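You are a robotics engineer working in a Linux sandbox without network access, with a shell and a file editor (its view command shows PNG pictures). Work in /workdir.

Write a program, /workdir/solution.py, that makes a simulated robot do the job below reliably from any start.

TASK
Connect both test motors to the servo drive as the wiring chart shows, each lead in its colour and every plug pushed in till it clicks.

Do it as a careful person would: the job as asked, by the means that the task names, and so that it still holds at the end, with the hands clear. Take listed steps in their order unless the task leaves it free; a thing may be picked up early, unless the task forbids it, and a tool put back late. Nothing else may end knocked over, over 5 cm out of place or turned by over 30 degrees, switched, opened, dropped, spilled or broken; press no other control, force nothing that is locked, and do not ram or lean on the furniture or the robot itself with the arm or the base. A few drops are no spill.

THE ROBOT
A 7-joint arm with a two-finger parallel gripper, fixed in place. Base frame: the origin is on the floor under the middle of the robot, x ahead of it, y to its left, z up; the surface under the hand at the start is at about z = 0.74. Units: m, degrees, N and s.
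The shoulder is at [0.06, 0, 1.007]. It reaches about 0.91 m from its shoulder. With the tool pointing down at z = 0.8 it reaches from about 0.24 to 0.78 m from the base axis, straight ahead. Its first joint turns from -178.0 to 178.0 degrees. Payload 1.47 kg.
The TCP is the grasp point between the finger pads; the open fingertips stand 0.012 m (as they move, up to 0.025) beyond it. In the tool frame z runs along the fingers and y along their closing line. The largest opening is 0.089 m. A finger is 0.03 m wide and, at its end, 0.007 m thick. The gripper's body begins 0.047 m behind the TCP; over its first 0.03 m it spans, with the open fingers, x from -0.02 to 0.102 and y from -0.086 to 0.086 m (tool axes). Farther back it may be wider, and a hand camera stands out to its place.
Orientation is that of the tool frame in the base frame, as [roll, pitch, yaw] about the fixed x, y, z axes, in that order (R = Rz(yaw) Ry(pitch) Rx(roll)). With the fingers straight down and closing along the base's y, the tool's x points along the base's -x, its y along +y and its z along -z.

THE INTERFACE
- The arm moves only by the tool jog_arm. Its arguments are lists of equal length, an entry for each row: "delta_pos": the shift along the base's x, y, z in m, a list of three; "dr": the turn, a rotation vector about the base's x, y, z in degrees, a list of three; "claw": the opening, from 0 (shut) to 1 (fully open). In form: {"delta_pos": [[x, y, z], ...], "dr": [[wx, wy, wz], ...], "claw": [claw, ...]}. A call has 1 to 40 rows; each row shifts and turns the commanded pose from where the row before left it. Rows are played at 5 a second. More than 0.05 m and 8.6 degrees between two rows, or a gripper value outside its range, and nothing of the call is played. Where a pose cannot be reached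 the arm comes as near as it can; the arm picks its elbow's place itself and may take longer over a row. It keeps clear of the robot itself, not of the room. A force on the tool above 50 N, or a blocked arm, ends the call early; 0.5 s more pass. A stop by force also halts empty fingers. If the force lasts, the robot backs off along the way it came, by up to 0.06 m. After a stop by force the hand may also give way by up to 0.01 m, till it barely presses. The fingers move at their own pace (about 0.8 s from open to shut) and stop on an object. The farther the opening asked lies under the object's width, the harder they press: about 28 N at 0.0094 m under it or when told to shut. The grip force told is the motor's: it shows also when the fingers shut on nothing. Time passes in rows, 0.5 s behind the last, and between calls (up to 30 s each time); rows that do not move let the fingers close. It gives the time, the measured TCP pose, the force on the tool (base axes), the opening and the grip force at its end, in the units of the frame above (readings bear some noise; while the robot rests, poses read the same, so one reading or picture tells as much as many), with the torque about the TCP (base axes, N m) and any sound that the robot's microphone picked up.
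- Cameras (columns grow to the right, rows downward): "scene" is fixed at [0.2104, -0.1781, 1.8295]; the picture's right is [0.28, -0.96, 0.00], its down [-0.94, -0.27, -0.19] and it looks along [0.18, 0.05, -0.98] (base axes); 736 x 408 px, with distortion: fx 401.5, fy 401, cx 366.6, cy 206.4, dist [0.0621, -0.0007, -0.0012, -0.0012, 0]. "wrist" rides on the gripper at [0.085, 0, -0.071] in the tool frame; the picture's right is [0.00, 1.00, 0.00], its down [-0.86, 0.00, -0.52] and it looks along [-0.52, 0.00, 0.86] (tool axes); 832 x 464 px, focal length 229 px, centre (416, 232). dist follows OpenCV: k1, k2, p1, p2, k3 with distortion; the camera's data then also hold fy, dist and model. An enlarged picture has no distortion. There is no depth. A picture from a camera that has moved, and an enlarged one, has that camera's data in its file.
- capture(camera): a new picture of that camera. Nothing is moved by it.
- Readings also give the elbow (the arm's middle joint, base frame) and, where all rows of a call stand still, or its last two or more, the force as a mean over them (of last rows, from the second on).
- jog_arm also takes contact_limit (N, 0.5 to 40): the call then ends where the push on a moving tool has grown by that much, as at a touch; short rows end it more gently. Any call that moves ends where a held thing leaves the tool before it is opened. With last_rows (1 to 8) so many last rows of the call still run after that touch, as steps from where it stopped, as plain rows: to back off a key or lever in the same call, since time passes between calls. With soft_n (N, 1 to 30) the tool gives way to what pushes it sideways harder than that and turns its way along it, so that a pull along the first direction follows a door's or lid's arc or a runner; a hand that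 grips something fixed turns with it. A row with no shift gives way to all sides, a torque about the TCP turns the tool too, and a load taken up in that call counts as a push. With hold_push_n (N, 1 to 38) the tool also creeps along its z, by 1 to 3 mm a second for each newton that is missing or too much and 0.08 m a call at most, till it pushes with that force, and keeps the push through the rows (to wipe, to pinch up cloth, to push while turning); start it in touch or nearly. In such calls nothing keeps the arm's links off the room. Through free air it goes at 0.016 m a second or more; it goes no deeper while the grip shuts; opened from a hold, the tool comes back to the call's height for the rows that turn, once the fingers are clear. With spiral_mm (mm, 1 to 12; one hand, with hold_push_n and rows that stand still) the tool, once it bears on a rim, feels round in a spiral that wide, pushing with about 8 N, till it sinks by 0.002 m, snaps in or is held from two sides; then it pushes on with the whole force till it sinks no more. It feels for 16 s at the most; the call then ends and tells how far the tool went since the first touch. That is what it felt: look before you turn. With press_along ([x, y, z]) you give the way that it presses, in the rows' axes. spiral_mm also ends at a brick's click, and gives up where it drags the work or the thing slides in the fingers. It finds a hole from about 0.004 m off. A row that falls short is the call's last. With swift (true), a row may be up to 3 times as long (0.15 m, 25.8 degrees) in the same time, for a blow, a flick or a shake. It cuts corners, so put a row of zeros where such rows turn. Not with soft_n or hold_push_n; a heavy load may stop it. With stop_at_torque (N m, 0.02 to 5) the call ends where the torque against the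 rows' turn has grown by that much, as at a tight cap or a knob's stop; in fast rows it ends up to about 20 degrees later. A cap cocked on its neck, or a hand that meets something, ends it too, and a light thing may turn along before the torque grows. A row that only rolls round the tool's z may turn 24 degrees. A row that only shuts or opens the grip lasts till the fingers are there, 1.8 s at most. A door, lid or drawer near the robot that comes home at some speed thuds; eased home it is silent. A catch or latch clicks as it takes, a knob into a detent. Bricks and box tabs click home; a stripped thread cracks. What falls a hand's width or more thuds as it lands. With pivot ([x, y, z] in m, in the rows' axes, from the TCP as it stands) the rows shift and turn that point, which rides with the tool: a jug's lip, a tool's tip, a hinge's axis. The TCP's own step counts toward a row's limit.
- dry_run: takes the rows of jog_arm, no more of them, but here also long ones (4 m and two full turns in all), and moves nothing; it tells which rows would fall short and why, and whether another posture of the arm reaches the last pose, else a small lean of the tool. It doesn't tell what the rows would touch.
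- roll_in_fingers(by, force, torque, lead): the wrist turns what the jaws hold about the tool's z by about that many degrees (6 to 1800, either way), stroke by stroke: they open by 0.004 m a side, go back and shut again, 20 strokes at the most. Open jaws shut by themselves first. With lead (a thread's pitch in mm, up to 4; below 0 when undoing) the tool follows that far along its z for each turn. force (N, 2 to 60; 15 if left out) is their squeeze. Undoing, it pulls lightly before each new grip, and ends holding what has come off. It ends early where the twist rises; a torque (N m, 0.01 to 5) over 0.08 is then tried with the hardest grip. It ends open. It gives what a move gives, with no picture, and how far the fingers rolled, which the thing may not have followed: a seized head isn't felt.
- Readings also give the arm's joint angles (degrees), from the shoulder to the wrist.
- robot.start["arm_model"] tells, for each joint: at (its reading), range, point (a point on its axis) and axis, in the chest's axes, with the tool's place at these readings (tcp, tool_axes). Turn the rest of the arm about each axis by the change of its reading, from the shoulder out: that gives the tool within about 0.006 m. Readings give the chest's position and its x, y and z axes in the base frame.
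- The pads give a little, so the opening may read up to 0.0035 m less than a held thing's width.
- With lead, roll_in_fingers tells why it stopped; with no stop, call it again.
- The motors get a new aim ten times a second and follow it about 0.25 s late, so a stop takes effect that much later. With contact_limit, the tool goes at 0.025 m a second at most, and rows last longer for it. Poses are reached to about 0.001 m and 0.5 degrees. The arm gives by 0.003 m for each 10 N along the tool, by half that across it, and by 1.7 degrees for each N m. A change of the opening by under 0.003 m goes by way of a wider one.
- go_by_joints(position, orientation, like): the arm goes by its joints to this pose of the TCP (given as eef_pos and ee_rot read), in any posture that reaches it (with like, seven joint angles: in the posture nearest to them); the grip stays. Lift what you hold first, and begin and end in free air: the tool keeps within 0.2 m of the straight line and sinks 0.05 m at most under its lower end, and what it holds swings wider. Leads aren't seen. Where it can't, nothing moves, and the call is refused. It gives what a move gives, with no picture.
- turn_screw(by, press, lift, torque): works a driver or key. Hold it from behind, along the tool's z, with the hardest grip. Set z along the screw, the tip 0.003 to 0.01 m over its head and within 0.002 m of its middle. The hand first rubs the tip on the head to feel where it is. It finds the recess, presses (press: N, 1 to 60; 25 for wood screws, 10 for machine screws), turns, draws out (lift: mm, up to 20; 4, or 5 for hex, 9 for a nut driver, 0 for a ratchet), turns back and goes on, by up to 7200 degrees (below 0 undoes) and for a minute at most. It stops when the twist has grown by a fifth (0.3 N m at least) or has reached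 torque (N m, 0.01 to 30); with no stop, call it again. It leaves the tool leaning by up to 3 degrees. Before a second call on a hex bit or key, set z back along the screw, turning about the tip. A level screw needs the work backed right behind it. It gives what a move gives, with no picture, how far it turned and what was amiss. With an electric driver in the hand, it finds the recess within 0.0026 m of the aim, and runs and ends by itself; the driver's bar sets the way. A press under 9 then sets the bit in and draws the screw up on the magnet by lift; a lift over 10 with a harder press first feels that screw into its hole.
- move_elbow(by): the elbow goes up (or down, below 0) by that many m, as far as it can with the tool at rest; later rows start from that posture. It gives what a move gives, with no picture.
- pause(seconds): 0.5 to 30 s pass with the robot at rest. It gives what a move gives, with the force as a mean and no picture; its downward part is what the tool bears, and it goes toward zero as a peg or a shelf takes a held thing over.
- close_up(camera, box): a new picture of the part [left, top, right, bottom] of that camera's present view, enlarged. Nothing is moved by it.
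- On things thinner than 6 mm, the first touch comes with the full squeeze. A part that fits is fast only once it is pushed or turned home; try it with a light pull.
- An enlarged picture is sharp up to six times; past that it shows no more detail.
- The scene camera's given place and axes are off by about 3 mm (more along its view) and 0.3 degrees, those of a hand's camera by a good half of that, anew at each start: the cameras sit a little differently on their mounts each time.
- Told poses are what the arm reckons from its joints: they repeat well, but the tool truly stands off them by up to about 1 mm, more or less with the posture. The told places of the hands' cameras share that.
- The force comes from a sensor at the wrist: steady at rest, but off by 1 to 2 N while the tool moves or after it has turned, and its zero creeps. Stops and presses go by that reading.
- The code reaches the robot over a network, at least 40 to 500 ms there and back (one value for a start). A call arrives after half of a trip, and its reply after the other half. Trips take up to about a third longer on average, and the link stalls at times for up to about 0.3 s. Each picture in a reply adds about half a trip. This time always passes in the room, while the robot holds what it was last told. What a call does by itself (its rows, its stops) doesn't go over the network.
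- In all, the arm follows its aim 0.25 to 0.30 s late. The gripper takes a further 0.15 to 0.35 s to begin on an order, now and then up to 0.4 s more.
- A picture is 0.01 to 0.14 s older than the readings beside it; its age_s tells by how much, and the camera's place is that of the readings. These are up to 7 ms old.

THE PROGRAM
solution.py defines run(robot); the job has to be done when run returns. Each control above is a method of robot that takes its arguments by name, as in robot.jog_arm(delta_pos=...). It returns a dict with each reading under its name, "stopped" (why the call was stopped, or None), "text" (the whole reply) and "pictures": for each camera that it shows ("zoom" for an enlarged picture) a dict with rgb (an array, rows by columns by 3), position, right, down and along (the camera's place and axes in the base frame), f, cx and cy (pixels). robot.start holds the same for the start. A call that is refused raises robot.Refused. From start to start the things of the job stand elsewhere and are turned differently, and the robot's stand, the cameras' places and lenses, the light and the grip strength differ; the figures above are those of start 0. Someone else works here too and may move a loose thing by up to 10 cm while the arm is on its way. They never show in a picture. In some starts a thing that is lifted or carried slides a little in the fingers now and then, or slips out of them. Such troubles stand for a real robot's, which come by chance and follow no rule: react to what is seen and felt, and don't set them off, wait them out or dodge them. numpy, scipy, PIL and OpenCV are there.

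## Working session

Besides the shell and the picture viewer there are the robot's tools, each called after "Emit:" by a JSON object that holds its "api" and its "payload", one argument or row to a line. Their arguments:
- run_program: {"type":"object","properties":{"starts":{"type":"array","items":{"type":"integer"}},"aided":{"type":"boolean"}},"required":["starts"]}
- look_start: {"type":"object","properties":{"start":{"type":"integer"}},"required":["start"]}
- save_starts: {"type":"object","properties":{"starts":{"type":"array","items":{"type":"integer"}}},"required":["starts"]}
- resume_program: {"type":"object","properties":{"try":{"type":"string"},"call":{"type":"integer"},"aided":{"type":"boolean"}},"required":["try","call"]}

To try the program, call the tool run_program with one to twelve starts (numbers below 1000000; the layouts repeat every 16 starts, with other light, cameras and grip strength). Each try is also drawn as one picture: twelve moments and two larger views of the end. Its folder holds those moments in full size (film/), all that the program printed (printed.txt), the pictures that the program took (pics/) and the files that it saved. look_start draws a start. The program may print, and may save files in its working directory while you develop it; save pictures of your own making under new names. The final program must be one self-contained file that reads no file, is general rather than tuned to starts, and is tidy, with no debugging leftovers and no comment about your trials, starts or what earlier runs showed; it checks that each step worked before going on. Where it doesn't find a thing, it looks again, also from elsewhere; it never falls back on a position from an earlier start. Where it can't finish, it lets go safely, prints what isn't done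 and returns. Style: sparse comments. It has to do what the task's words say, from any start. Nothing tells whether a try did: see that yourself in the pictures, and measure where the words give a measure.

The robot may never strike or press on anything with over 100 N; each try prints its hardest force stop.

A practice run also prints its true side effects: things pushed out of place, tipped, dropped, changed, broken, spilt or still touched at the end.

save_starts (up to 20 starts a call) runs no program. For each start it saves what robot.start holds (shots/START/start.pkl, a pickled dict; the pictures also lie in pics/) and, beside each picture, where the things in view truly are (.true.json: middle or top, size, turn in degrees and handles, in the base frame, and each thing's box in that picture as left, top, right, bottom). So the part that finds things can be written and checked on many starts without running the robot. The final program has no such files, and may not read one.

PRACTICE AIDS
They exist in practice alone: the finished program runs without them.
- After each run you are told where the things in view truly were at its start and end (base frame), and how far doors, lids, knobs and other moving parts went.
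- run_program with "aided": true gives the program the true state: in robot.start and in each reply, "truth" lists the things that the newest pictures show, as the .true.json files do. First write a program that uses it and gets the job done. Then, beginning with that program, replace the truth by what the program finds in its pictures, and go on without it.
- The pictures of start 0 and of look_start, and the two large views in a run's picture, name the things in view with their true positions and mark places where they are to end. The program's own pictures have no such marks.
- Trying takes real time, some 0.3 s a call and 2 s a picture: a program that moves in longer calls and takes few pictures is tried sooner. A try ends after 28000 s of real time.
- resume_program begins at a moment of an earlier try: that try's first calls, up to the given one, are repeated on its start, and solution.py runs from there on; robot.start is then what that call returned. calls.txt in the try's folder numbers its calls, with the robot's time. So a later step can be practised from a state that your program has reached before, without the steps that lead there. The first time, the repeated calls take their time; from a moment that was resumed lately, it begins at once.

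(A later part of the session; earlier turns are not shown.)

```bash
cd /workdir && wc -l src/*.py dev/*.py && cat dev/build.sh && cat src/00_head.py src/10_view.py src/20_arm.py
```

```text
   78 src/00_head.py
  128 src/10_view.py
  180 src/20_arm.py
  125 src/30_rig.py
  103 src/40_plug.py
  134 src/50_survey.py
  186 src/60_plan.py
  419 src/70_job.py
   10 src/90_run.py
   26 dev/base.py
    4 dev/ed.py
   17 dev/geo.py
   62 dev/hooks.py
   32 dev/lib.py
   20 dev/m1.py
   23 dev/m2.py
    9 dev/mont.py
   12 dev/sum.py
    9 dev/t1.py
    8 dev/t2.py
   19 dev/x_run.py
 1604 total
#!/bin/bash
cd /workdir
if [ "$1" = final ]; then cat src/*.py | grep -v '# DEV$' > solution.py; else cat src/*.py dev/hooks.py > solution.py; fi
python3 -m py_compile solution.py; date
"""Wires two test motors to a servo drive as the chart behind them shows.

Once the rig is found, all places are in the bench frame: its origin is on the
floor under the middle of the drive's front, x points into the sockets, y to
the left and z up.
"""
import itertools
from collections import Counter
from dataclasses import dataclass
from functools import cached_property

import cv2
import numpy as np
from scipy import ndimage, optimize, sparse
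from scipy.sparse.csgraph import dijkstra
from scipy.spatial.transform import Rotation

TABLE = 0.74
UP = np.array([0.0, 0.0, 1.0])
SHOULDER = np.array([0.06, 0.0, 1.007])
REACH = 0.712
FULL_OPENING = 0.089
FINGERTIP = 0.025
CARRY_Z = TABLE + 0.085
CLEAR_Z = TABLE + 0.15

# log(R/G) and log(B/G), measured from the bench top's.
HUES = {"orange": (0.44, -0.56), "purple": (0.08, 0.55), "green": (-0.57, -0.32)}
BODY_RADIUS = {"orange": 0.0085, "purple": 0.0065, "green": 0.0065}
CABLE_RADIUS = {"orange": 0.003, "purple": 0.0024, "green": 0.0024}
CABLE_LENGTH = 0.37
LINK = 0.005
# Stations along a plug, from its middle.
BOOT_END, BODY_REAR, COLLAR, BODY_FRONT, PIN_TIP = -0.028, -0.016, 0.0094, 0.0175, 0.028
GRIP_STATIONS = (-0.006, -0.003, -0.01, -0.014)
PINCH_OPENING = 0.014
SOCKET_HEIGHT = 0.042
RING_RADII = (0.00375, 0.00515)
TERMINALS = ["left PWR", "left BRK", "left ENC", "X1", "X2", "X3", "X4", "X5", "X6",
             "right PWR", "right BRK", "right ENC"]
DRIVE = range(3, 9)


class Trouble(Exception):
    """A step that did not work."""


def unit(v):
    return np.asarray(v, float) / np.linalg.norm(v)


def wrap(degrees):
    return (degrees + 180.0) % 360.0 - 180.0


def bearing(v):
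    return float(np.degrees(np.arctan2(v[1], v[0])))


def facing_rig(heading):
    """Of the two ways to set the fingers along a line, the one that keeps the camera away from the rig."""
    return heading if abs(heading) <= 100 else wrap(heading + 180)


def frame(heading, rise=0.0):
    """Columns: forward, left and up of something that points this way."""
    h, r = np.radians(heading), np.radians(rise)
    ch, sh, cr, sr = np.cos(h), np.sin(h), np.cos(r), np.sin(r)
    return np.array([[ch * cr, -sh, -ch * sr], [sh * cr, ch, -sh * sr], [sr, 0.0, cr]])


def sample(image, pixels):
    pixels = np.asarray(pixels, np.float32)
    rows = pixels.reshape(len(pixels), -1, 2)
    parts = [cv2.remap(image, rows[i:i + 30000], None, cv2.INTER_LINEAR) for i in range(0, len(rows), 30000)]
    return np.concatenate(parts).reshape(pixels.shape[:-1])


# ---------------------------------------------------------------- pictures

def chroma(rgb):
    logs = np.log(np.asarray(rgb, np.float32) + 14.0)
    return np.stack([logs[..., 0] - logs[..., 1], logs[..., 2] - logs[..., 1]], -1)


def colour_scores(rgb, neutral):
    """For each lead colour a map that is near 1 on it and near 0 elsewhere."""
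    c = chroma(rgb) - np.float32(neutral)
    scores = {}
    for name, (a, b) in HUES.items():
        along = c[..., 0] * a + c[..., 1] * b
        across = np.abs(c[..., 0] * b - c[..., 1] * a)
        scores[name] = np.clip((along - 0.7 * across) / (a * a + b * b), 0, 1)
    return scores


@dataclass
class Sheet:
    """A raster laid on a plane in space."""
    corner: np.ndarray
    across: np.ndarray
    down: np.ndarray
    size: tuple
    pitch: float

    @classmethod
    def spanning(cls, origin, across, down, columns, rows, pitch):
        corner = np.asarray(origin) + across * columns[0] + down * rows[0]
        size = (round((columns[1] - columns[0]) / pitch), round((rows[1] - rows[0]) / pitch))
        return cls(corner, across, down, size, pitch)

    def place(self, pixels):
        return self.corner + np.asarray(pixels) @ np.array([self.across, self.down]) * self.pitch

    def pixel(self, places):
        return (np.asarray(places) - self.corner) @ np.array([self.across, self.down]).T / self.pitch


class View:
    def __init__(self, picture, turn=np.eye(3), origin=np.zeros(3)):
        self.rgb = np.ascontiguousarray(picture["rgb"], np.float32)
        self.grey = self.rgb.mean(2)
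        self.position = turn.T @ (np.asarray(picture["position"]) - origin)
        axes = np.array([picture[k] for k in ("right", "down", "along")]) @ turn
        f = picture["f"]
        self.matrix = np.array([[f, 0, picture["cx"] - 0.5], [0, f, picture["cy"] - 0.5], [0, 0, 1]]) @ axes

    @cached_property
    def colours(self):
        """Colour scores against the picture's own light background."""
        coarse = cv2.resize(self.rgb, None, fx=0.125, fy=0.125, interpolation=cv2.INTER_AREA).reshape(-1, 3)
        light = coarse.min(1) > 0.7 * np.percentile(coarse.min(1), 90)
        return colour_scores(cv2.GaussianBlur(self.rgb, (0, 0), 0.6), np.median(chroma(coarse[light]), 0))

    @cached_property
    def dark(self):
        """Near 1 on black things."""
        level = cv2.GaussianBlur(self.rgb, (0, 0), 0.6).max(2) / np.percentile(self.grey, 85)
        return np.clip((0.68 - level) / 0.2, 0, 1) * np.clip(1.6 - 3 * np.max(list(self.colours.values()), 0), 0, 1)

    def project(self, places):
        q = (np.asarray(places) - self.position) @ self.matrix.T
        return q[..., :2] / q[..., 2:]

    def at_height(self, pixels, z):
        rays = np.c_[pixels, np.ones(len(pixels))] @ np.linalg.inv(self.matrix).T
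        rays = rays[rays[:, 2] < -0.05]
        return self.position + rays * ((z - self.position[2]) / rays[:, 2:])

    def places_of(self, colour, z):
        """Where things of this colour lie, taken to be at this height."""
        mask = cv2.erode((self.colours[colour] > 0.5).astype(np.uint8), np.ones((3, 3), np.uint8))[::2, ::2]
        return self.at_height(2.0 * np.argwhere(mask)[:, ::-1], z)

    def flatten(self, image, sheet, outside=0.0):
        """The image as it falls on the sheet."""
        h = self.matrix @ np.array([sheet.across * sheet.pitch, sheet.down * sheet.pitch,
                                    sheet.corner - self.position]).T
        flat = cv2.warpPerspective(image, h, sheet.size, flags=cv2.INTER_LINEAR | cv2.WARP_INVERSE_MAP,
                                   borderValue=(outside,) * 3)
        flat[np.add.outer(np.arange(sheet.size[1]) * h[2, 1], np.arange(sheet.size[0]) * h[2, 0]) < -h[2, 2]] = outside
        return flat


def meeting_point(places, directions):
    """The point nearest to several lines."""
    across = [np.eye(3) - np.outer(unit(d), unit(d)) for d in directions]
    return np.linalg.solve(sum(across), sum(a @ p for a, p in zip(across, places)))


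def peaks(score, spacing, floor):
    """Pixels of the local maxima, best first."""
    score = score.copy()
    while True:
        _, value, _, pixel = cv2.minMaxLoc(score)
        if value < floor:
            return
        yield np.array(pixel), value
        cv2.circle(score, pixel, int(spacing), floor - 1.0, -1)


def routes(cost, ends):
    """For each pair of end pixels, the cost and the pixels of the cheapest way between them."""
    rows, columns = cost.shape
    index = np.arange(cost.size).reshape(cost.shape)
    pairs = ((index[:, :-1], index[:, 1:], 1.0), (index[:-1], index[1:], 1.0),
             (index[:-1, :-1], index[1:, 1:], 1.414), (index[:-1, 1:], index[1:, :-1], 1.414))
    first = np.concatenate([a.ravel() for a, _, _ in pairs])
    second = np.concatenate([b.ravel() for _, b, _ in pairs])
    length = np.concatenate([np.full(a.size, k) for a, _, k in pairs])
    graph = sparse.csr_matrix((length * (cost.flat[first] + cost.flat[second]) / 2, (first, second)),
                              shape=(cost.size, cost.size))
    nodes = [index[row, column] for column, row in np.clip(np.round(ends), 0, [columns - 1, rows - 1]).astype(int)]
    distance, before = dijkstra(graph, directed=False, indices=nodes[:-1], return_predecessors=True)
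    found = {}
    for i, j in itertools.combinations(range(len(nodes)), 2):
        way = [nodes[j]]
        while way[-1] != nodes[i]:
            way.append(before[i, way[-1]])
        found[i, j] = (distance[i, nodes[j]], np.array(np.divmod(way[::-1], columns))[::-1].T)
    return found


PAIRINGS = (((0, 1), (2, 3)), ((0, 2), (1, 3)), ((0, 3), (1, 2)))


# ---------------------------------------------------------------- the arm

TOOL_IN_HAND = np.diag([-1.0, 1.0, -1.0])
CAMERA = np.array([-0.085, 0.0, 0.071])
SIGHT = unit(np.array([0.015, 0.0, -0.02]) - CAMERA)  # toward a held plug


class Arm:
    """Moves and looks in the bench frame. A hand frame is forward, left, up, with the camera behind."""

    def __init__(self, robot):
        self.robot = robot
        self.turn, self.origin = np.eye(3), np.zeros(3)
        self.camera_shift = np.zeros(3)
        self.reading = robot.start
        self.sounds = ""
        self.opening = min(self.width, FULL_OPENING)
        self.aim, self.aim_hand = self.position, self.hand

    @property
    def position(self):
        return self.turn.T @ (np.array(self.reading["eef_pos"]) - self.origin)

    @property
    def hand(self):
        tool = Rotation.from_euler("xyz", self.reading["ee_rot"], degrees=True).as_matrix()
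        return self.turn.T @ tool @ TOOL_IN_HAND

    @property
    def width(self):
        return self.reading["grip_width"]

    @property
    def force(self):
        return self.turn.T @ np.array(self.reading["contact_force"])

    @property
    def shoulder(self):
        return self.turn.T @ (SHOULDER - self.origin)

    @property
    def side(self):
        """1 if the wrist is wound for work on the left, -1 for the right."""
        return 1 if self.reading["joint angles"][6] < 0 else -1

    def rebase(self, origin, heading):
        turn, origin = frame(heading), np.array([origin[0], origin[1], 0.0])
        self.aim, self.aim_hand = turn.T @ (self.aim - origin), turn.T @ self.aim_hand
        self.origin, self.turn = self.origin + self.turn @ origin, self.turn @ turn

    def _rows(self, poses, step, turn_step):
        shifts, turns = [], []
        position, hand = self.aim, self.aim_hand
        for goal, goal_hand in poses:
            shift = self.turn @ (np.asarray(goal) - position)
            turn = self.turn @ Rotation.from_matrix(goal_hand @ hand.T).as_rotvec(degrees=True)
            count = int(max(np.linalg.norm(shift) / step, np.linalg.norm(turn) / turn_step)) + 1
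            shifts += [(shift / count).tolist()] * count
            turns += [(turn / count).tolist()] * count
            position, hand = np.asarray(goal), goal_hand
        return shifts, turns

    def can_follow(self, poses):
        shifts, turns = self._rows(poses, 0.3, 45.0)
        reply = self.robot.dry_run(delta_pos=shifts, dr=turns, claw=[self.opening / FULL_OPENING] * len(shifts))
        return "fall short" not in reply["text"]

    def move(self, goal=None, hand=None, opening=None, step=0.04, limit=None, free=True):
        """A straight move, ended by a push of limit newtons. True if it ran to its end."""
        goal = self.aim if goal is None else np.array(goal, float)
        hand = self.aim_hand if hand is None else hand
        if opening is not None:
            self.opening = opening
        shifts, turns = self._rows([(goal, hand)], step, 8.0)
        guard = {} if limit is None else {"contact_limit": limit}
        for i in range(0, len(shifts), 40):
            rows = shifts[i:i + 40]
            self.reading = self.robot.jog_arm(delta_pos=rows, dr=turns[i:i + 40],
                                              claw=[self.opening / FULL_OPENING] * len(rows), **guard)
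            self.sounds += "".join(line for line in self.reading["text"].splitlines() if line.startswith("heard"))
            if "out of reach" in self.reading["text"]:
                self.aim, self.aim_hand = self.position, self.hand
                return False
            if self.reading["stopped"]:
                way = (goal - self.aim) / max(np.linalg.norm(goal - self.aim), 1e-6)
                self.aim = self.aim + way * (way @ (self.position - self.aim))
                self.aim_hand = self.hand if np.linalg.norm(np.sum(turns, 0)) > 1.0 else hand
                return False
        self.aim, self.aim_hand = goal, hand
        if free:
            self._track()
        return True

    def _track(self):
        """Rows count from the commanded pose, which is never told: follow it by the readings in free air."""
        miss = self.position - self.aim
        twist = Rotation.from_matrix(self.hand @ self.aim_hand.T).as_rotvec()
        gain = 1.0 if np.linalg.norm(miss) > 0.002 or np.linalg.norm(twist) > 0.015 else 0.25
        self.aim = self.aim + gain * miss
        self.aim_hand = Rotation.from_rotvec(gain * twist).as_matrix() @ self.aim_hand

    def grip(self, opening):
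        self.move(opening=opening, free=False)

    def heard(self, *names):
        return any(name in self.sounds for name in names)

    def rise(self, z):
        if self.aim[2] < z - 0.002:
            self.move([*self.aim[:2], z], step=0.025)

    def wind(self, side, heading=0.0, afresh=False):
        """Winds the wrist for one side, with the elbow out to the other, where it spares the last joint."""
        joints = self.reading["joint angles"]
        if side == self.side and joints[1] > 10 and 15 < joints[2] * side < 130 and not afresh:
            return
        home = self.shoulder + 0.43 * frame(heading)[:, 0]
        self.rise(TABLE + 0.17)
        swing = wrap(heading - bearing(self.aim - self.shoulder))
        if np.linalg.norm(self.aim - home) > 0.03 and abs(swing) < 70:
            self.move(home, frame(swing) @ self.aim_hand)
        tool = self.turn @ frame(heading + 18 * side) @ TOOL_IN_HAND
        base = heading + bearing(self.turn[:, 0])
        try:
            self.reading = self.robot.go_by_joints(
                position=(self.turn @ home + self.origin).tolist(),
                orientation=Rotation.from_matrix(tool).as_euler("xyz", degrees=True).tolist(),
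                like=[base - 80 * side, 36, 95 * side, 115, -35 * side, 75, -172 * side])
        except self.robot.Refused as refusal:
            raise Trouble(f"the arm could not change its posture ({refusal})")
        self.aim, self.aim_hand = home, frame(heading + 18 * side)
        self._track()

    def raise_elbow(self):
        self.reading = self.robot.move_elbow(by=0.15)

    def look(self, centre=(416, 232), zoom=1.0):
        """A picture from the hand, enlarged about a pixel of the whole view."""
        half = np.array([416.0, 232.0]) / zoom
        centre = np.clip(centre, half, np.array([832, 464]) - half)
        box = np.round(np.r_[centre - half, centre + half]).astype(int).tolist()
        view = View(self.robot.close_up(camera="wrist", box=box)["pictures"]["zoom"], self.turn, self.origin)
        view.position = view.position + self.hand @ self.camera_shift
        return view

    def pixel_of(self, place):
        """Roughly where a place shows in the hand camera's whole view."""
        ray = self.hand.T @ (np.asarray(place) - self.position) - CAMERA
        depth = ray @ [0.517, 0, -0.856]
        return np.array([416 + 229 * ray[1] / depth, 232 + 229 * (ray @ [0.856, 0, 0.517]) / depth])

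    def look_at(self, place, zoom):
        return self.look(self.pixel_of(place), zoom)

    def calibrate(self):
        """Finds how the camera sits on its mount from the corners of the open fingertips."""
        self.camera_shift = np.zeros(3)
        view = self.look((416, 272), 3.0)
        ahead, left, up = self.hand.T
        corners, rays = [], []
        for side in (1, -1):
            corner = self.position - 0.0157 * ahead + side * (self.width / 2 + 0.007) * left - 0.0094 * up
            sheet = Sheet.spanning(corner, -side * left, up, (-0.008, 0.014), (-0.011, 0.02), 0.0001)
            flat = cv2.GaussianBlur(np.log(view.flatten(view.rgb.max(2), sheet) + 20), (0, 0), 2.0)
            drop_up, drop_in = (np.clip(-g, 0, None) for g in np.gradient(flat))
            score = np.sqrt(np.abs(cv2.blur(drop_up, (36, 1), anchor=(0, 0))[:-100, 10:-50]
                                   * cv2.blur(drop_in, (1, 80), anchor=(0, 0))[20:-80, :-60]))
            _, value, _, pixel = cv2.minMaxLoc(score)
            if value < 0.04:
                raise Trouble("the fingertips do not stand out in the picture")
            corners.append(corner)
            rays.append(sheet.place(pixel) - view.position)
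            log('corner', value, self.hand.T @ (sheet.place(pixel) - corner))  # DEV
        camera = meeting_point(corners, rays)
        if np.linalg.norm(np.cross(corners[0] - camera, unit(rays[0]))) > 0.001:
            raise Trouble("the fingertips were not made out")
        self.camera_shift = self.hand.T @ (camera - view.position)
        log('shift', self.camera_shift)  # DEV
```

```bash
cd /workdir && cat src/70_job.py src/90_run.py
```

```text
# ---------------------------------------------------------------- the job

def retry(step, variants):
    """Runs step with one variant after the other until it works."""
    for variant in variants[:-1]:
        try:
            return step(variant)
        except Trouble as trouble:
            print(f"Looking again: {trouble}.")
    return step(variants[-1])


class Job:
    def __init__(self, robot):
        self.robot, self.arm = robot, Arm(robot)
        self.wiring, self.sockets, self.leads = [], [], []
        self.seated, self.doubted = {}, set()
        self.setbacks, self.tried_holds = Counter(), []

    # ---- getting to know the rig

    def prepare(self):
        arm = self.arm
        guess = bearing_of_leads([View(picture) for picture in self.robot.start["pictures"].values()])
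        if guess is None:
            guess = bearing(arm.position - SHOULDER)
        arm.grip(FULL_OPENING)
        arm.rebase(*retry(self.find_rig, [guess + turn for turn in (0, -30, 30, -65, 65)]))
        self.wiring = retry(self.look_at_chart, [(0.0, 2.4), (0.08, 1.9), (-0.08, 1.9), (0.0, 3.0)])
        log('wiring', self.wiring)  # DEV
        try:
            retry(self.calibrate, [(-0.2, 0.0), (-0.22, 0.05), (-0.18, -0.05), (-0.25, 0.1)])
        except Trouble as trouble:
            print(f"Going by the camera's told place: {trouble}.")
        sockets = retry(self.look_at_sockets, [(0.32, 7), (0.38, 10), (0.4, 13)])
        middle = np.mean([sockets[k].mouth for k in DRIVE], 0) * [1, 1, 0]
        heading = sockets[DRIVE[0]].heading
        arm.rebase(middle, heading)
        self.sockets = [Socket((s.mouth - middle) @ frame(heading), s.heading - heading, s.wide) for s in sockets]
        log('mouths', np.array([s.mouth for s in self.sockets]))  # DEV

    def find_rig(self, guess):
        arm = self.arm
        arm.wind(arm.side, guess, afresh=True)
        arm.move(SHOULDER + 0.38 * frame(guess)[:, 0] + 0.08 * UP, frame(guess, 18))
        _, middle, heading = first = find_front(arm.look(), guess)
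        arm.move(middle - 0.16 * frame(heading)[:, 0] + 0.33 * UP, frame(heading, 14))
        return max(first, find_front(arm.look(), heading), key=lambda front: front[0])[1:]

    def look_at_chart(self, variant):
        y, zoom = variant
        self.arm.move([-0.11, y, TABLE + 0.42], frame(0, 30))
        return read_chart(self.arm.look_at([0.2, 0.0, TABLE + 0.14], zoom))

    def calibrate(self, place):
        self.arm.move([*place, CLEAR_Z - 0.03], frame(0))
        self.arm.calibrate()

    def look_at_front(self, y, zoom):
        arm = self.arm
        place = drawn_in([-0.03, y, CLEAR_Z - 0.025], arm.shoulder, 0.69)
        if bearing(place - arm.shoulder) * arm.side < -15:
            arm.wind(-arm.side)
        arm.move(place, frame(0), FULL_OPENING)
        return arm.look_at([0.0, y, TABLE + SOCKET_HEIGHT], zoom)

    def look_at_sockets(self, variant):
        span, stops = variant
        sockets = map_sockets([self.look_at_front(y, 2.0) for y in self.arm.side * np.linspace(span, -span, stops)])
        for colour, *terminals in self.wiring:
            if any(sockets[k].wide != (colour == "orange") for k in terminals):
                raise Trouble(f"a socket for the {colour} plugs seems to be of another size")
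        return sockets

    # ---- looking over the leads

    def plug_wanted_in(self, terminal):
        colour = next(wire[0] for wire in self.wiring if terminal in wire[1:])
        return Plug.seated_in(self.sockets[terminal], colour, terminal)

    def survey(self, y):
        arm = self.arm
        arm.rise(CLEAR_Z - 0.02)
        arm.wind(arm.side if (y - arm.shoulder[1]) * arm.side > -0.1 else -arm.side)
        arm.move(drawn_in([-0.125, y, TABLE + 0.36], arm.shoulder, 0.57), frame(0, -12), FULL_OPENING, step=0.045)
        columns = {min(arm.pixel_of([-0.1, -0.62, TABLE])[0] + 238, 416), max(arm.pixel_of([-0.1, 0.62, TABLE])[0] - 238, 416)}
        return Survey([arm.look((column, 0), 1.75) for column in sorted(columns)])

    def look_over(self, side):
        """Finds all the leads, from further places for as long as a cable is not followed in full."""
        best = {colour: (np.inf, []) for colour in HUES}
        for y in side * np.array([0.17, 0.03, 0.3, -0.15]):
            survey = self.survey(y)
            if not best["orange"][1]:
                self.doubted |= {k for k in range(len(TERMINALS)) if survey.shows(self.plug_wanted_in(k)) != (k in self.seated)}
            for colour in HUES:
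                if best[colour][0] > 0.5:
                    seated = [plug for plug in self.seated.values() if plug.colour == colour]
                    leads = survey.trace(colour, seated, [wire[1:] for wire in self.wiring if wire[0] == colour])
                    best[colour] = min(best[colour], (max((lead.doubt for lead in leads), default=np.inf), leads),
                                       key=lambda found: found[0])
            self.leads = [lead for _, leads in best.values() for lead in leads]
            dev_survey(self, survey)  # DEV
            if all(doubt <= 0.5 for doubt, _ in best.values()):
                break

    def inspect(self, terminals):
        """Looks closely at these sockets. Gives the plugs that stick in one without having clicked home."""
        slack = []
        for first in sorted({k - k % 3 for k in terminals}, reverse=self.arm.side < 0):
            view = self.look_at_front(self.sockets[first + 1].mouth[1], 3.2)
            for terminal in range(first, first + 3):
                home = self.plug_wanted_in(terminal)
                plug, score = fit_plug([view], lambda v: Plug(home.colour, home.centre + home.axes @ [v[0], v[1], 0],
                                                              home.heading + v[2], 0.0, terminal),
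                                       (0.001, 0.001, 2.0), [(-gap, 0, 0) for gap in np.arange(0, 0.011, 0.002)])
                gap = (home.centre - plug.centre) @ home.axes[:, 0]
                log('   inspect', TERMINALS[terminal], gap, score, terminal in self.seated)  # DEV
                if score < 0.3 or gap > 0.0025:
                    self.seated.pop(terminal, None)
                if score >= 0.3 and terminal not in self.seated:
                    slack.append(plug)
        return slack

    # ---- taking a plug

    def wind_for(self, poses):
        """Winds the wrist to the side that leaves it most play at these (place, heading) poses, above all at the first."""
        arm = self.arm

        def play(side):
            spare = [side * wrap(bearing(place - arm.shoulder) - heading)
                     + np.interp(np.linalg.norm((place - arm.shoulder)[:2]), (0.45, 0.6, 0.72), (42, 28, 0))
                     for place, heading in poses]
            return min(spare) if spare[0] > 5 else spare[0] - 360

        arm.wind(arm.side if play(arm.side) >= min(15, play(-arm.side)) else -arm.side)
        if poses[0][1] * arm.side < -50:
            arm.rise(CLEAR_Z + 0.02)
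            arm.move(hand=frame(-50 * arm.side))
            arm.raise_elbow()

    def look_down_on(self, place, heading, opening):
        """A close picture from straight above."""
        arm = self.arm
        above, heading = np.r_[place[:2], CLEAR_Z], np.clip(heading, -100, 100)
        tilt = 0.0
        while tilt < 30 and lean_needed(above + 0.085 * frame(heading)[:, 0], arm.shoulder) > tilt:
            tilt += 5.0
        hand = frame(heading, tilt)
        goal = above - (hand @ CAMERA) * [1, 1, 0]
        while lean_needed(goal, arm.shoulder) > 0.6 * tilt:
            goal = goal - 0.005 * frame(bearing(goal - arm.shoulder))[:, 0]
        arm.move(goal, hand, opening)
        return arm.look_at(place, 3.0)

    def hover(self, place, heading):
        """Brings the fingers over the place."""
        arm, above = self.arm, np.r_[place[:2], CARRY_Z + 0.01]
        hand = leaning_hand(above, heading, arm.shoulder)
        if arm.aim[0] > -0.04:
            arm.move(np.r_[place[:2], CLEAR_Z - 0.02], hand)
        if not hand_is_clear(above, hand, arm.opening, []):
            above[2] = CLEAR_Z - 0.02
        if not arm.move(above, hand):
            raise Trouble("the hand could not get above it")

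    def examine(self, plug):
        """The plug's exact pose, and what lies around it as seen from above."""
        middle = plug.at(GRIP_STATIONS[0])
        top = self.look_down_on(middle, plug.heading, 2 * plug.radius + 0.008)
        self.hover(middle, plug.heading)
        starts = [(a, b, 0, 0, 0) for a in (-0.008, -0.004, 0, 0.004, 0.008) for b in (-0.008, -0.004, 0, 0.004, 0.008)]
        exact, score = fit_plug([top, self.arm.look_at(middle, 3.0)],
                                lambda v: Plug(plug.colour, plug.centre + v[:3], plug.heading + v[3], v[4]),
                                (0.002, 0.002, 0.002, 5.0, 4.0), starts)
        dev_truth(self, 'examine', exact, score)  # DEV
        if score < 0.2:
            raise Trouble("it is no longer where it was seen")
        points = [other.outline() for lead in self.leads for other in lead.ends if other is not plug]
        for colour in HUES:
            seen = top.places_of(colour, exact.centre[2])
            if colour == plug.colour:
                local = (seen - exact.centre) @ frame(exact.heading)
                seen = seen[(np.abs(local[:, 1]) > plug.radius + 0.0025) | (np.abs(local[:, 0]) > 0.045)]
            points.append(seen)
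        return exact, np.vstack(points)

    def grip_pose(self, plug, socket, obstacles):
        """The hand's pose for gripping the plug, or None if there is no room for the fingers."""
        shoulder, opening, best = self.arm.shoulder, 2 * plug.radius + 0.008, (-0.0015, None)
        # The plug must be level at the socket, so a pitch that the hand needs there is taken on now.
        pitch = max(pitch_of(leaning_hand(place + 0.02 * UP, heading, shoulder)) for place, heading in
                    ((plug.centre, plug.heading), (socket.mouth - [0.016, 0, 0], socket.heading)))
        for rank, station in enumerate(GRIP_STATIONS):
            middle = plug.at(station + 0.0003 * pitch)
            hand = leaning_hand(middle + 0.02 * UP, plug.heading, shoulder, pitch)
            lowest = TABLE + 0.0008 + FINGERTIP * hand[2, 2] + np.abs(hand[2, :2]) @ [0.015, opening / 2 + 0.007]
            position = middle + max(FINGERTIP - 0.007, (lowest - middle[2]) / hand[2, 2]) * hand[:, 2]
            room = room_for_fingers(middle, plug.heading, opening, obstacles)
            log('   room', station, room, hand_is_clear(position, hand, opening, self.seated.values()), hand[2])  # DEV
            worth = min(room, 0.002) - 0.0001 * rank
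            if worth > best[0] and abs(hand[2, 1]) < 0.09 and hand_is_clear(position, hand, opening, self.seated.values()):
                best = (worth, (position, hand))
        return best[1]

    def pick(self, plug, position, hand):
        """Grips the plug. Gives its pose in the hand."""
        arm = self.arm
        arm.move(position + 0.045 * UP, hand)
        arm.move(position, step=0.005, limit=6.0, free=False)
        if arm.position[2] - position[2] > 0.004:
            raise Trouble("the fingers met something on their way down")
        arm.grip(0.0)
        if abs(arm.width + 0.0005 - 2 * plug.radius) > 0.002:
            raise Trouble(f"the fingers closed to {arm.width * 1000:.1f} mm")
        held = plug.moved(arm.hand.T, -arm.hand.T @ arm.position)
        return Plug(plug.colour, held.centre * [1, 0, 1], 0.0, held.rise)

    def check_grip(self, plug):
        if self.arm.width < 2 * plug.radius - 0.004:
            raise Trouble("it slipped out of the fingers")

    def let_go(self):
        """Opens the fingers, low over the bench if they hold something, and rises."""
        arm = self.arm
        if arm.opening == 0.0 and arm.width > 0.002:
            arm.move(np.r_[min(arm.aim[0], -0.06), arm.aim[1], TABLE + FINGERTIP + 0.003],
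                     step=0.005, limit=6.0, free=False)
        if arm.opening == 0.0:
            arm.grip(arm.width + 0.01)
        # A bent cable sticks between fingers that stand close, so they open as far as they may on the way up.
        for z, opening in ((arm.aim[2], 0.04), (CARRY_Z - 0.02, 0.06), (CLEAR_Z - 0.02, FULL_OPENING)):
            arm.rise(z)
            if opening > arm.opening and hand_is_clear(arm.aim, arm.aim_hand, opening, self.seated.values()):
                arm.grip(opening)

    def lay_down(self, lead, end, held):
        """Puts the plug on a free place, pointing at the rig as nearly as the wrist allows."""
        arm = self.arm
        rest = plan_rest(lead, end, self.leads, arm.position, arm.shoulder)
        arm.rise(CARRY_Z)
        for share in (0.0, 0.35, 0.7, 1.0):
            hand = frame(share * bearing(arm.hand[:, 0]), np.clip(-held.rise, -5, 15))
            above = np.r_[(rest.centre - hand @ held.centre)[:2], CARRY_Z]
            if arm.can_follow([(above, hand), (above - 0.06 * UP, hand)]):
                arm.move(above, hand, step=0.01, limit=10.0)
                break
        self.let_go()

    def pull_free(self, lead, end):
        """Draws a buried or hemmed-in plug into the open by its cable."""
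        arm, colour = self.arm, lead.ends[end].colour
        place, heading, shift = plan_pull(lead, end, self.leads, arm.shoulder, self.tried_holds)
        self.tried_holds.append(place)
        arm.rise(CLEAR_Z)
        self.wind_for([(place, heading), (place + shift, heading)])
        top = self.look_down_on(place, heading, PINCH_OPENING)
        local = (top.places_of(colour, place[2]) - place) @ frame(heading)
        local = local[(np.abs(local[:, 0]) < 0.016) & (np.abs(local[:, 1]) < 0.016)]
        if len(local) < 60:
            raise Trouble("its cable is no longer where it was seen")
        slope, offset = np.polyfit(local[:, 0], local[:, 1], 1)
        place, heading = place + offset * frame(heading)[:, 1], heading + np.degrees(np.arctan(slope))
        foreign = np.vstack([top.places_of(other, place[2]) for other in HUES if other != colour])
        log('   pinch', offset, slope, room_for_fingers(place, heading, PINCH_OPENING, foreign))  # DEV
        if room_for_fingers(place, heading, PINCH_OPENING, foreign) < -0.004:
            raise Trouble("another cable lies too close to its own")
        self.hover(place, heading)
        arm.move(np.r_[place[:2], TABLE + FINGERTIP + 0.0005], step=0.005, limit=6.0, free=False)
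        arm.grip(0.0)
        if not 0.002 < arm.width < 0.012:
            raise Trouble(f"the fingers closed to {arm.width * 1000:.1f} mm on its cable")
        arm.move(arm.aim + 0.006 * UP, step=0.005, free=False)
        arm.move(arm.aim + shift, step=0.005, limit=5.0, free=False)
        self.let_go()

    # ---- plugging in

    def pose_at(self, socket, held, gap):
        """The hand's pose that holds the pin's tip this far in front of the socket."""
        hand = leaning_hand(socket.mouth + [-0.016, 0, 0.02], socket.heading, self.arm.shoulder, -held.rise)
        return socket.mouth - gap * frame(socket.heading)[:, 0] - hand @ held.at(PIN_TIP), hand

    def look_in_hand(self, held):
        """The plug's pose between the fingers as it is now."""
        arm = self.arm
        self.check_grip(held)
        view = arm.look((416, 295), 3.4)
        position, hand = arm.position, arm.hand

        def pose_of(v):
            centre = held.centre + v[0] * np.cross(SIGHT, [0, 1, 0]) + v[1] * SIGHT + [0, v[3], 0]
            return Plug(held.colour, centre, 0.0, held.rise + v[2]).moved(hand, position)

        starts = [(a, 0, tilt, 0) for a in np.arange(-0.01, 0.0101, 0.002) for tilt in (-20, -10, 0, 10, 20)]
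        plug, score = fit_plug([view], pose_of, (0.001, 0.002, 3.0, 0.0005), starts, np.array([0, 0.025, 0.002, 0]),
                               arm.width - 0.0005)
        dev_truth(self, 'inhand', plug, score)  # DEV
        log('   held moved', (plug.moved(hand.T, -hand.T @ position).centre - held.centre), held.rise, plug.moved(hand.T, -hand.T @ position).rise)  # DEV
        if score < 0.5:
            raise Trouble("it does not lie properly between the fingers")
        return plug.moved(hand.T, -hand.T @ position)

    def push_home(self, socket, held):
        """Pushes the pin in. Gives whether it clicked, and how deep it seems to have gone."""
        arm, inward = self.arm, frame(socket.heading)[:, 0]
        position, hand = self.pose_at(socket, held, 0.004)
        arm.move(position, hand, step=0.005)
        self.heed_sounds()
        arm.move(position + 0.022 * inward, step=0.002, limit=18.0, free=False)
        depth = (arm.position + arm.hand @ held.at(PIN_TIP) - socket.mouth) @ inward
        if depth > 0.004 and not arm.heard("snap", "click"):
            arm.move(arm.aim + 0.015 * inward, step=0.001, limit=28.0, free=False)
        log('   depth', depth, arm.force, arm.sounds)  # DEV
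        return depth > 0.004 and arm.heard("snap", "click"), depth

    def insert(self, terminal, held):
        """Plugs in what the hand holds in front of the socket, and lets go of it."""
        arm, socket, felt = self.arm, self.sockets[terminal], None
        for nudge in (0.0, 0.0, 0.002, -0.002):
            held = self.look_in_hand(held)
            if felt is not None:
                # The picture leaves the distance along the line of sight open; the touch on the housing tells it.
                held.centre = held.centre + SIGHT * np.clip((felt - held.at(PIN_TIP)[0]) / SIGHT[0], -0.007, 0.007)
            if abs(held.rise) > 28 or not hand_is_clear(*self.pose_at(socket, held, BODY_FRONT - PIN_TIP), arm.width, []):
                raise Trouble("it has shifted too far in the fingers")
            clicked, depth = self.push_home(Socket(socket.mouth + nudge * UP, socket.heading, socket.wide), held)
            if clicked:
                self.seated[terminal] = self.plug_wanted_in(terminal)
                arm.move(arm.position + 0.0005 * frame(socket.heading)[:, 0], free=False)
                arm.grip(2 * held.radius + 0.01)
                arm.move(arm.aim + [-0.003, 0, 0.07], step=0.02)
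                return
            felt = held.at(PIN_TIP)[0] - depth if depth < 0.004 else None
            arm.move(*self.pose_at(socket, held, 0.012), step=0.005)
        raise Trouble("it did not go in as it was held")

    def carry(self, socket, held):
        arm = self.arm
        position, hand = self.pose_at(socket, held, 0.012)
        above = np.r_[position[:2], CARRY_Z]
        if not arm.can_follow([(above, hand), (position, hand), self.pose_at(socket, held, -0.015)]):
            raise Trouble("the wrist cannot turn it to the socket in one go")
        if not (arm.move(above, hand, step=0.01, limit=10.0) and arm.move(position, step=0.005, limit=10.0)):
            raise Trouble("it was held back on the way to the socket")

    def work_on(self, lead, end):
        plug, socket = lead.ends[end], self.sockets[lead.goals[end]]
        self.wind_for([(plug.centre, plug.heading), (socket.mouth - [0.03, 0, 0], socket.heading)])
        plug, obstacles = self.examine(plug)
        pose = self.grip_pose(plug, socket, obstacles)
        if pose is None:
            self.pull_free(lead, end)
            return
        held = self.pick(plug, *pose)
        try:
            self.arm.move(np.r_[self.arm.aim[:2], CARRY_Z], step=0.012)
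            self.check_grip(held)
            self.carry(socket, held)
            self.insert(lead.goals[end], held)
        except Trouble:
            if self.arm.width > 0.002:
                self.lay_down(lead, end, held)
            raise

    def seat_again(self, plug):
        """Takes a plug that sticks loosely in its socket, draws it back and pushes it home."""
        socket = self.sockets[plug.terminal]
        self.wind_for([(plug.centre, socket.heading)])
        position = plug.at(GRIP_STATIONS[0]) + 0.018 * UP
        self.arm.move(np.r_[position[:2], CLEAR_Z - 0.025], frame(socket.heading), 2 * plug.radius + 0.008)
        held = self.pick(plug, position, frame(socket.heading))
        self.arm.move(*self.pose_at(socket, held, 0.012), step=0.003)
        self.insert(plug.terminal, held)

    def heed_sounds(self):
        if self.arm.heard("pop"):
            self.doubted |= set(self.seated)
        self.arm.sounds = ""

    def next_step(self):
        """The terminal to attend to and what to do there; None if all twelve were seen to be home."""
        side = self.arm.side
        for _ in range(3):
            self.heed_sounds()
            if len(self.seated) < len(TERMINALS):
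                self.look_over(side)
            else:
                self.doubted |= set(self.seated)
            count = len(self.seated)
            slack, self.doubted = self.inspect(self.doubted), set()
            if slack:
                return slack[0].terminal, lambda: self.seat_again(slack[0])
            if len(self.seated) == len(TERMINALS):
                return None
            if len(self.seated) == count and any(plug.terminal is None for lead in self.leads for plug in lead.ends):
                lead, end = choose_plug(self.leads, self.sockets, side, self.setbacks)
                if lead.ends[end].centre[1] * side > -0.12 or _:
                    log('WORK', lead.ends[end].colour, TERMINALS[lead.goals[end]], lead.ends[end].centre, lead.ends[end].heading)  # DEV
                    return lead.goals[end], lambda: self.work_on(lead, end)
            side = -side
        raise Trouble("the remaining plugs are nowhere to be seen")

    def connect_all(self):
        for _ in range(40):
            step = self.next_step()
            if step is None:
                return
            terminal, action = step
            try:
                action()
            except Trouble as trouble:
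                print(f"The plug for {TERMINALS[terminal]}: {trouble}.")
                log('TROUBLE', trouble)  # DEV
                self.setbacks[terminal] += 1
                self.let_go()


def run(robot):
    job = Job(robot)
    try:
        job.prepare()
        job.connect_all()
    except Trouble as trouble:
        print(f"Stopping: {trouble}.")
    job.let_go()
    missing = [name for k, name in enumerate(TERMINALS) if k not in job.seated]
    print(f"Not plugged in: {', '.join(missing)}." if missing else "All twelve plugs have clicked in as the chart shows.")
```

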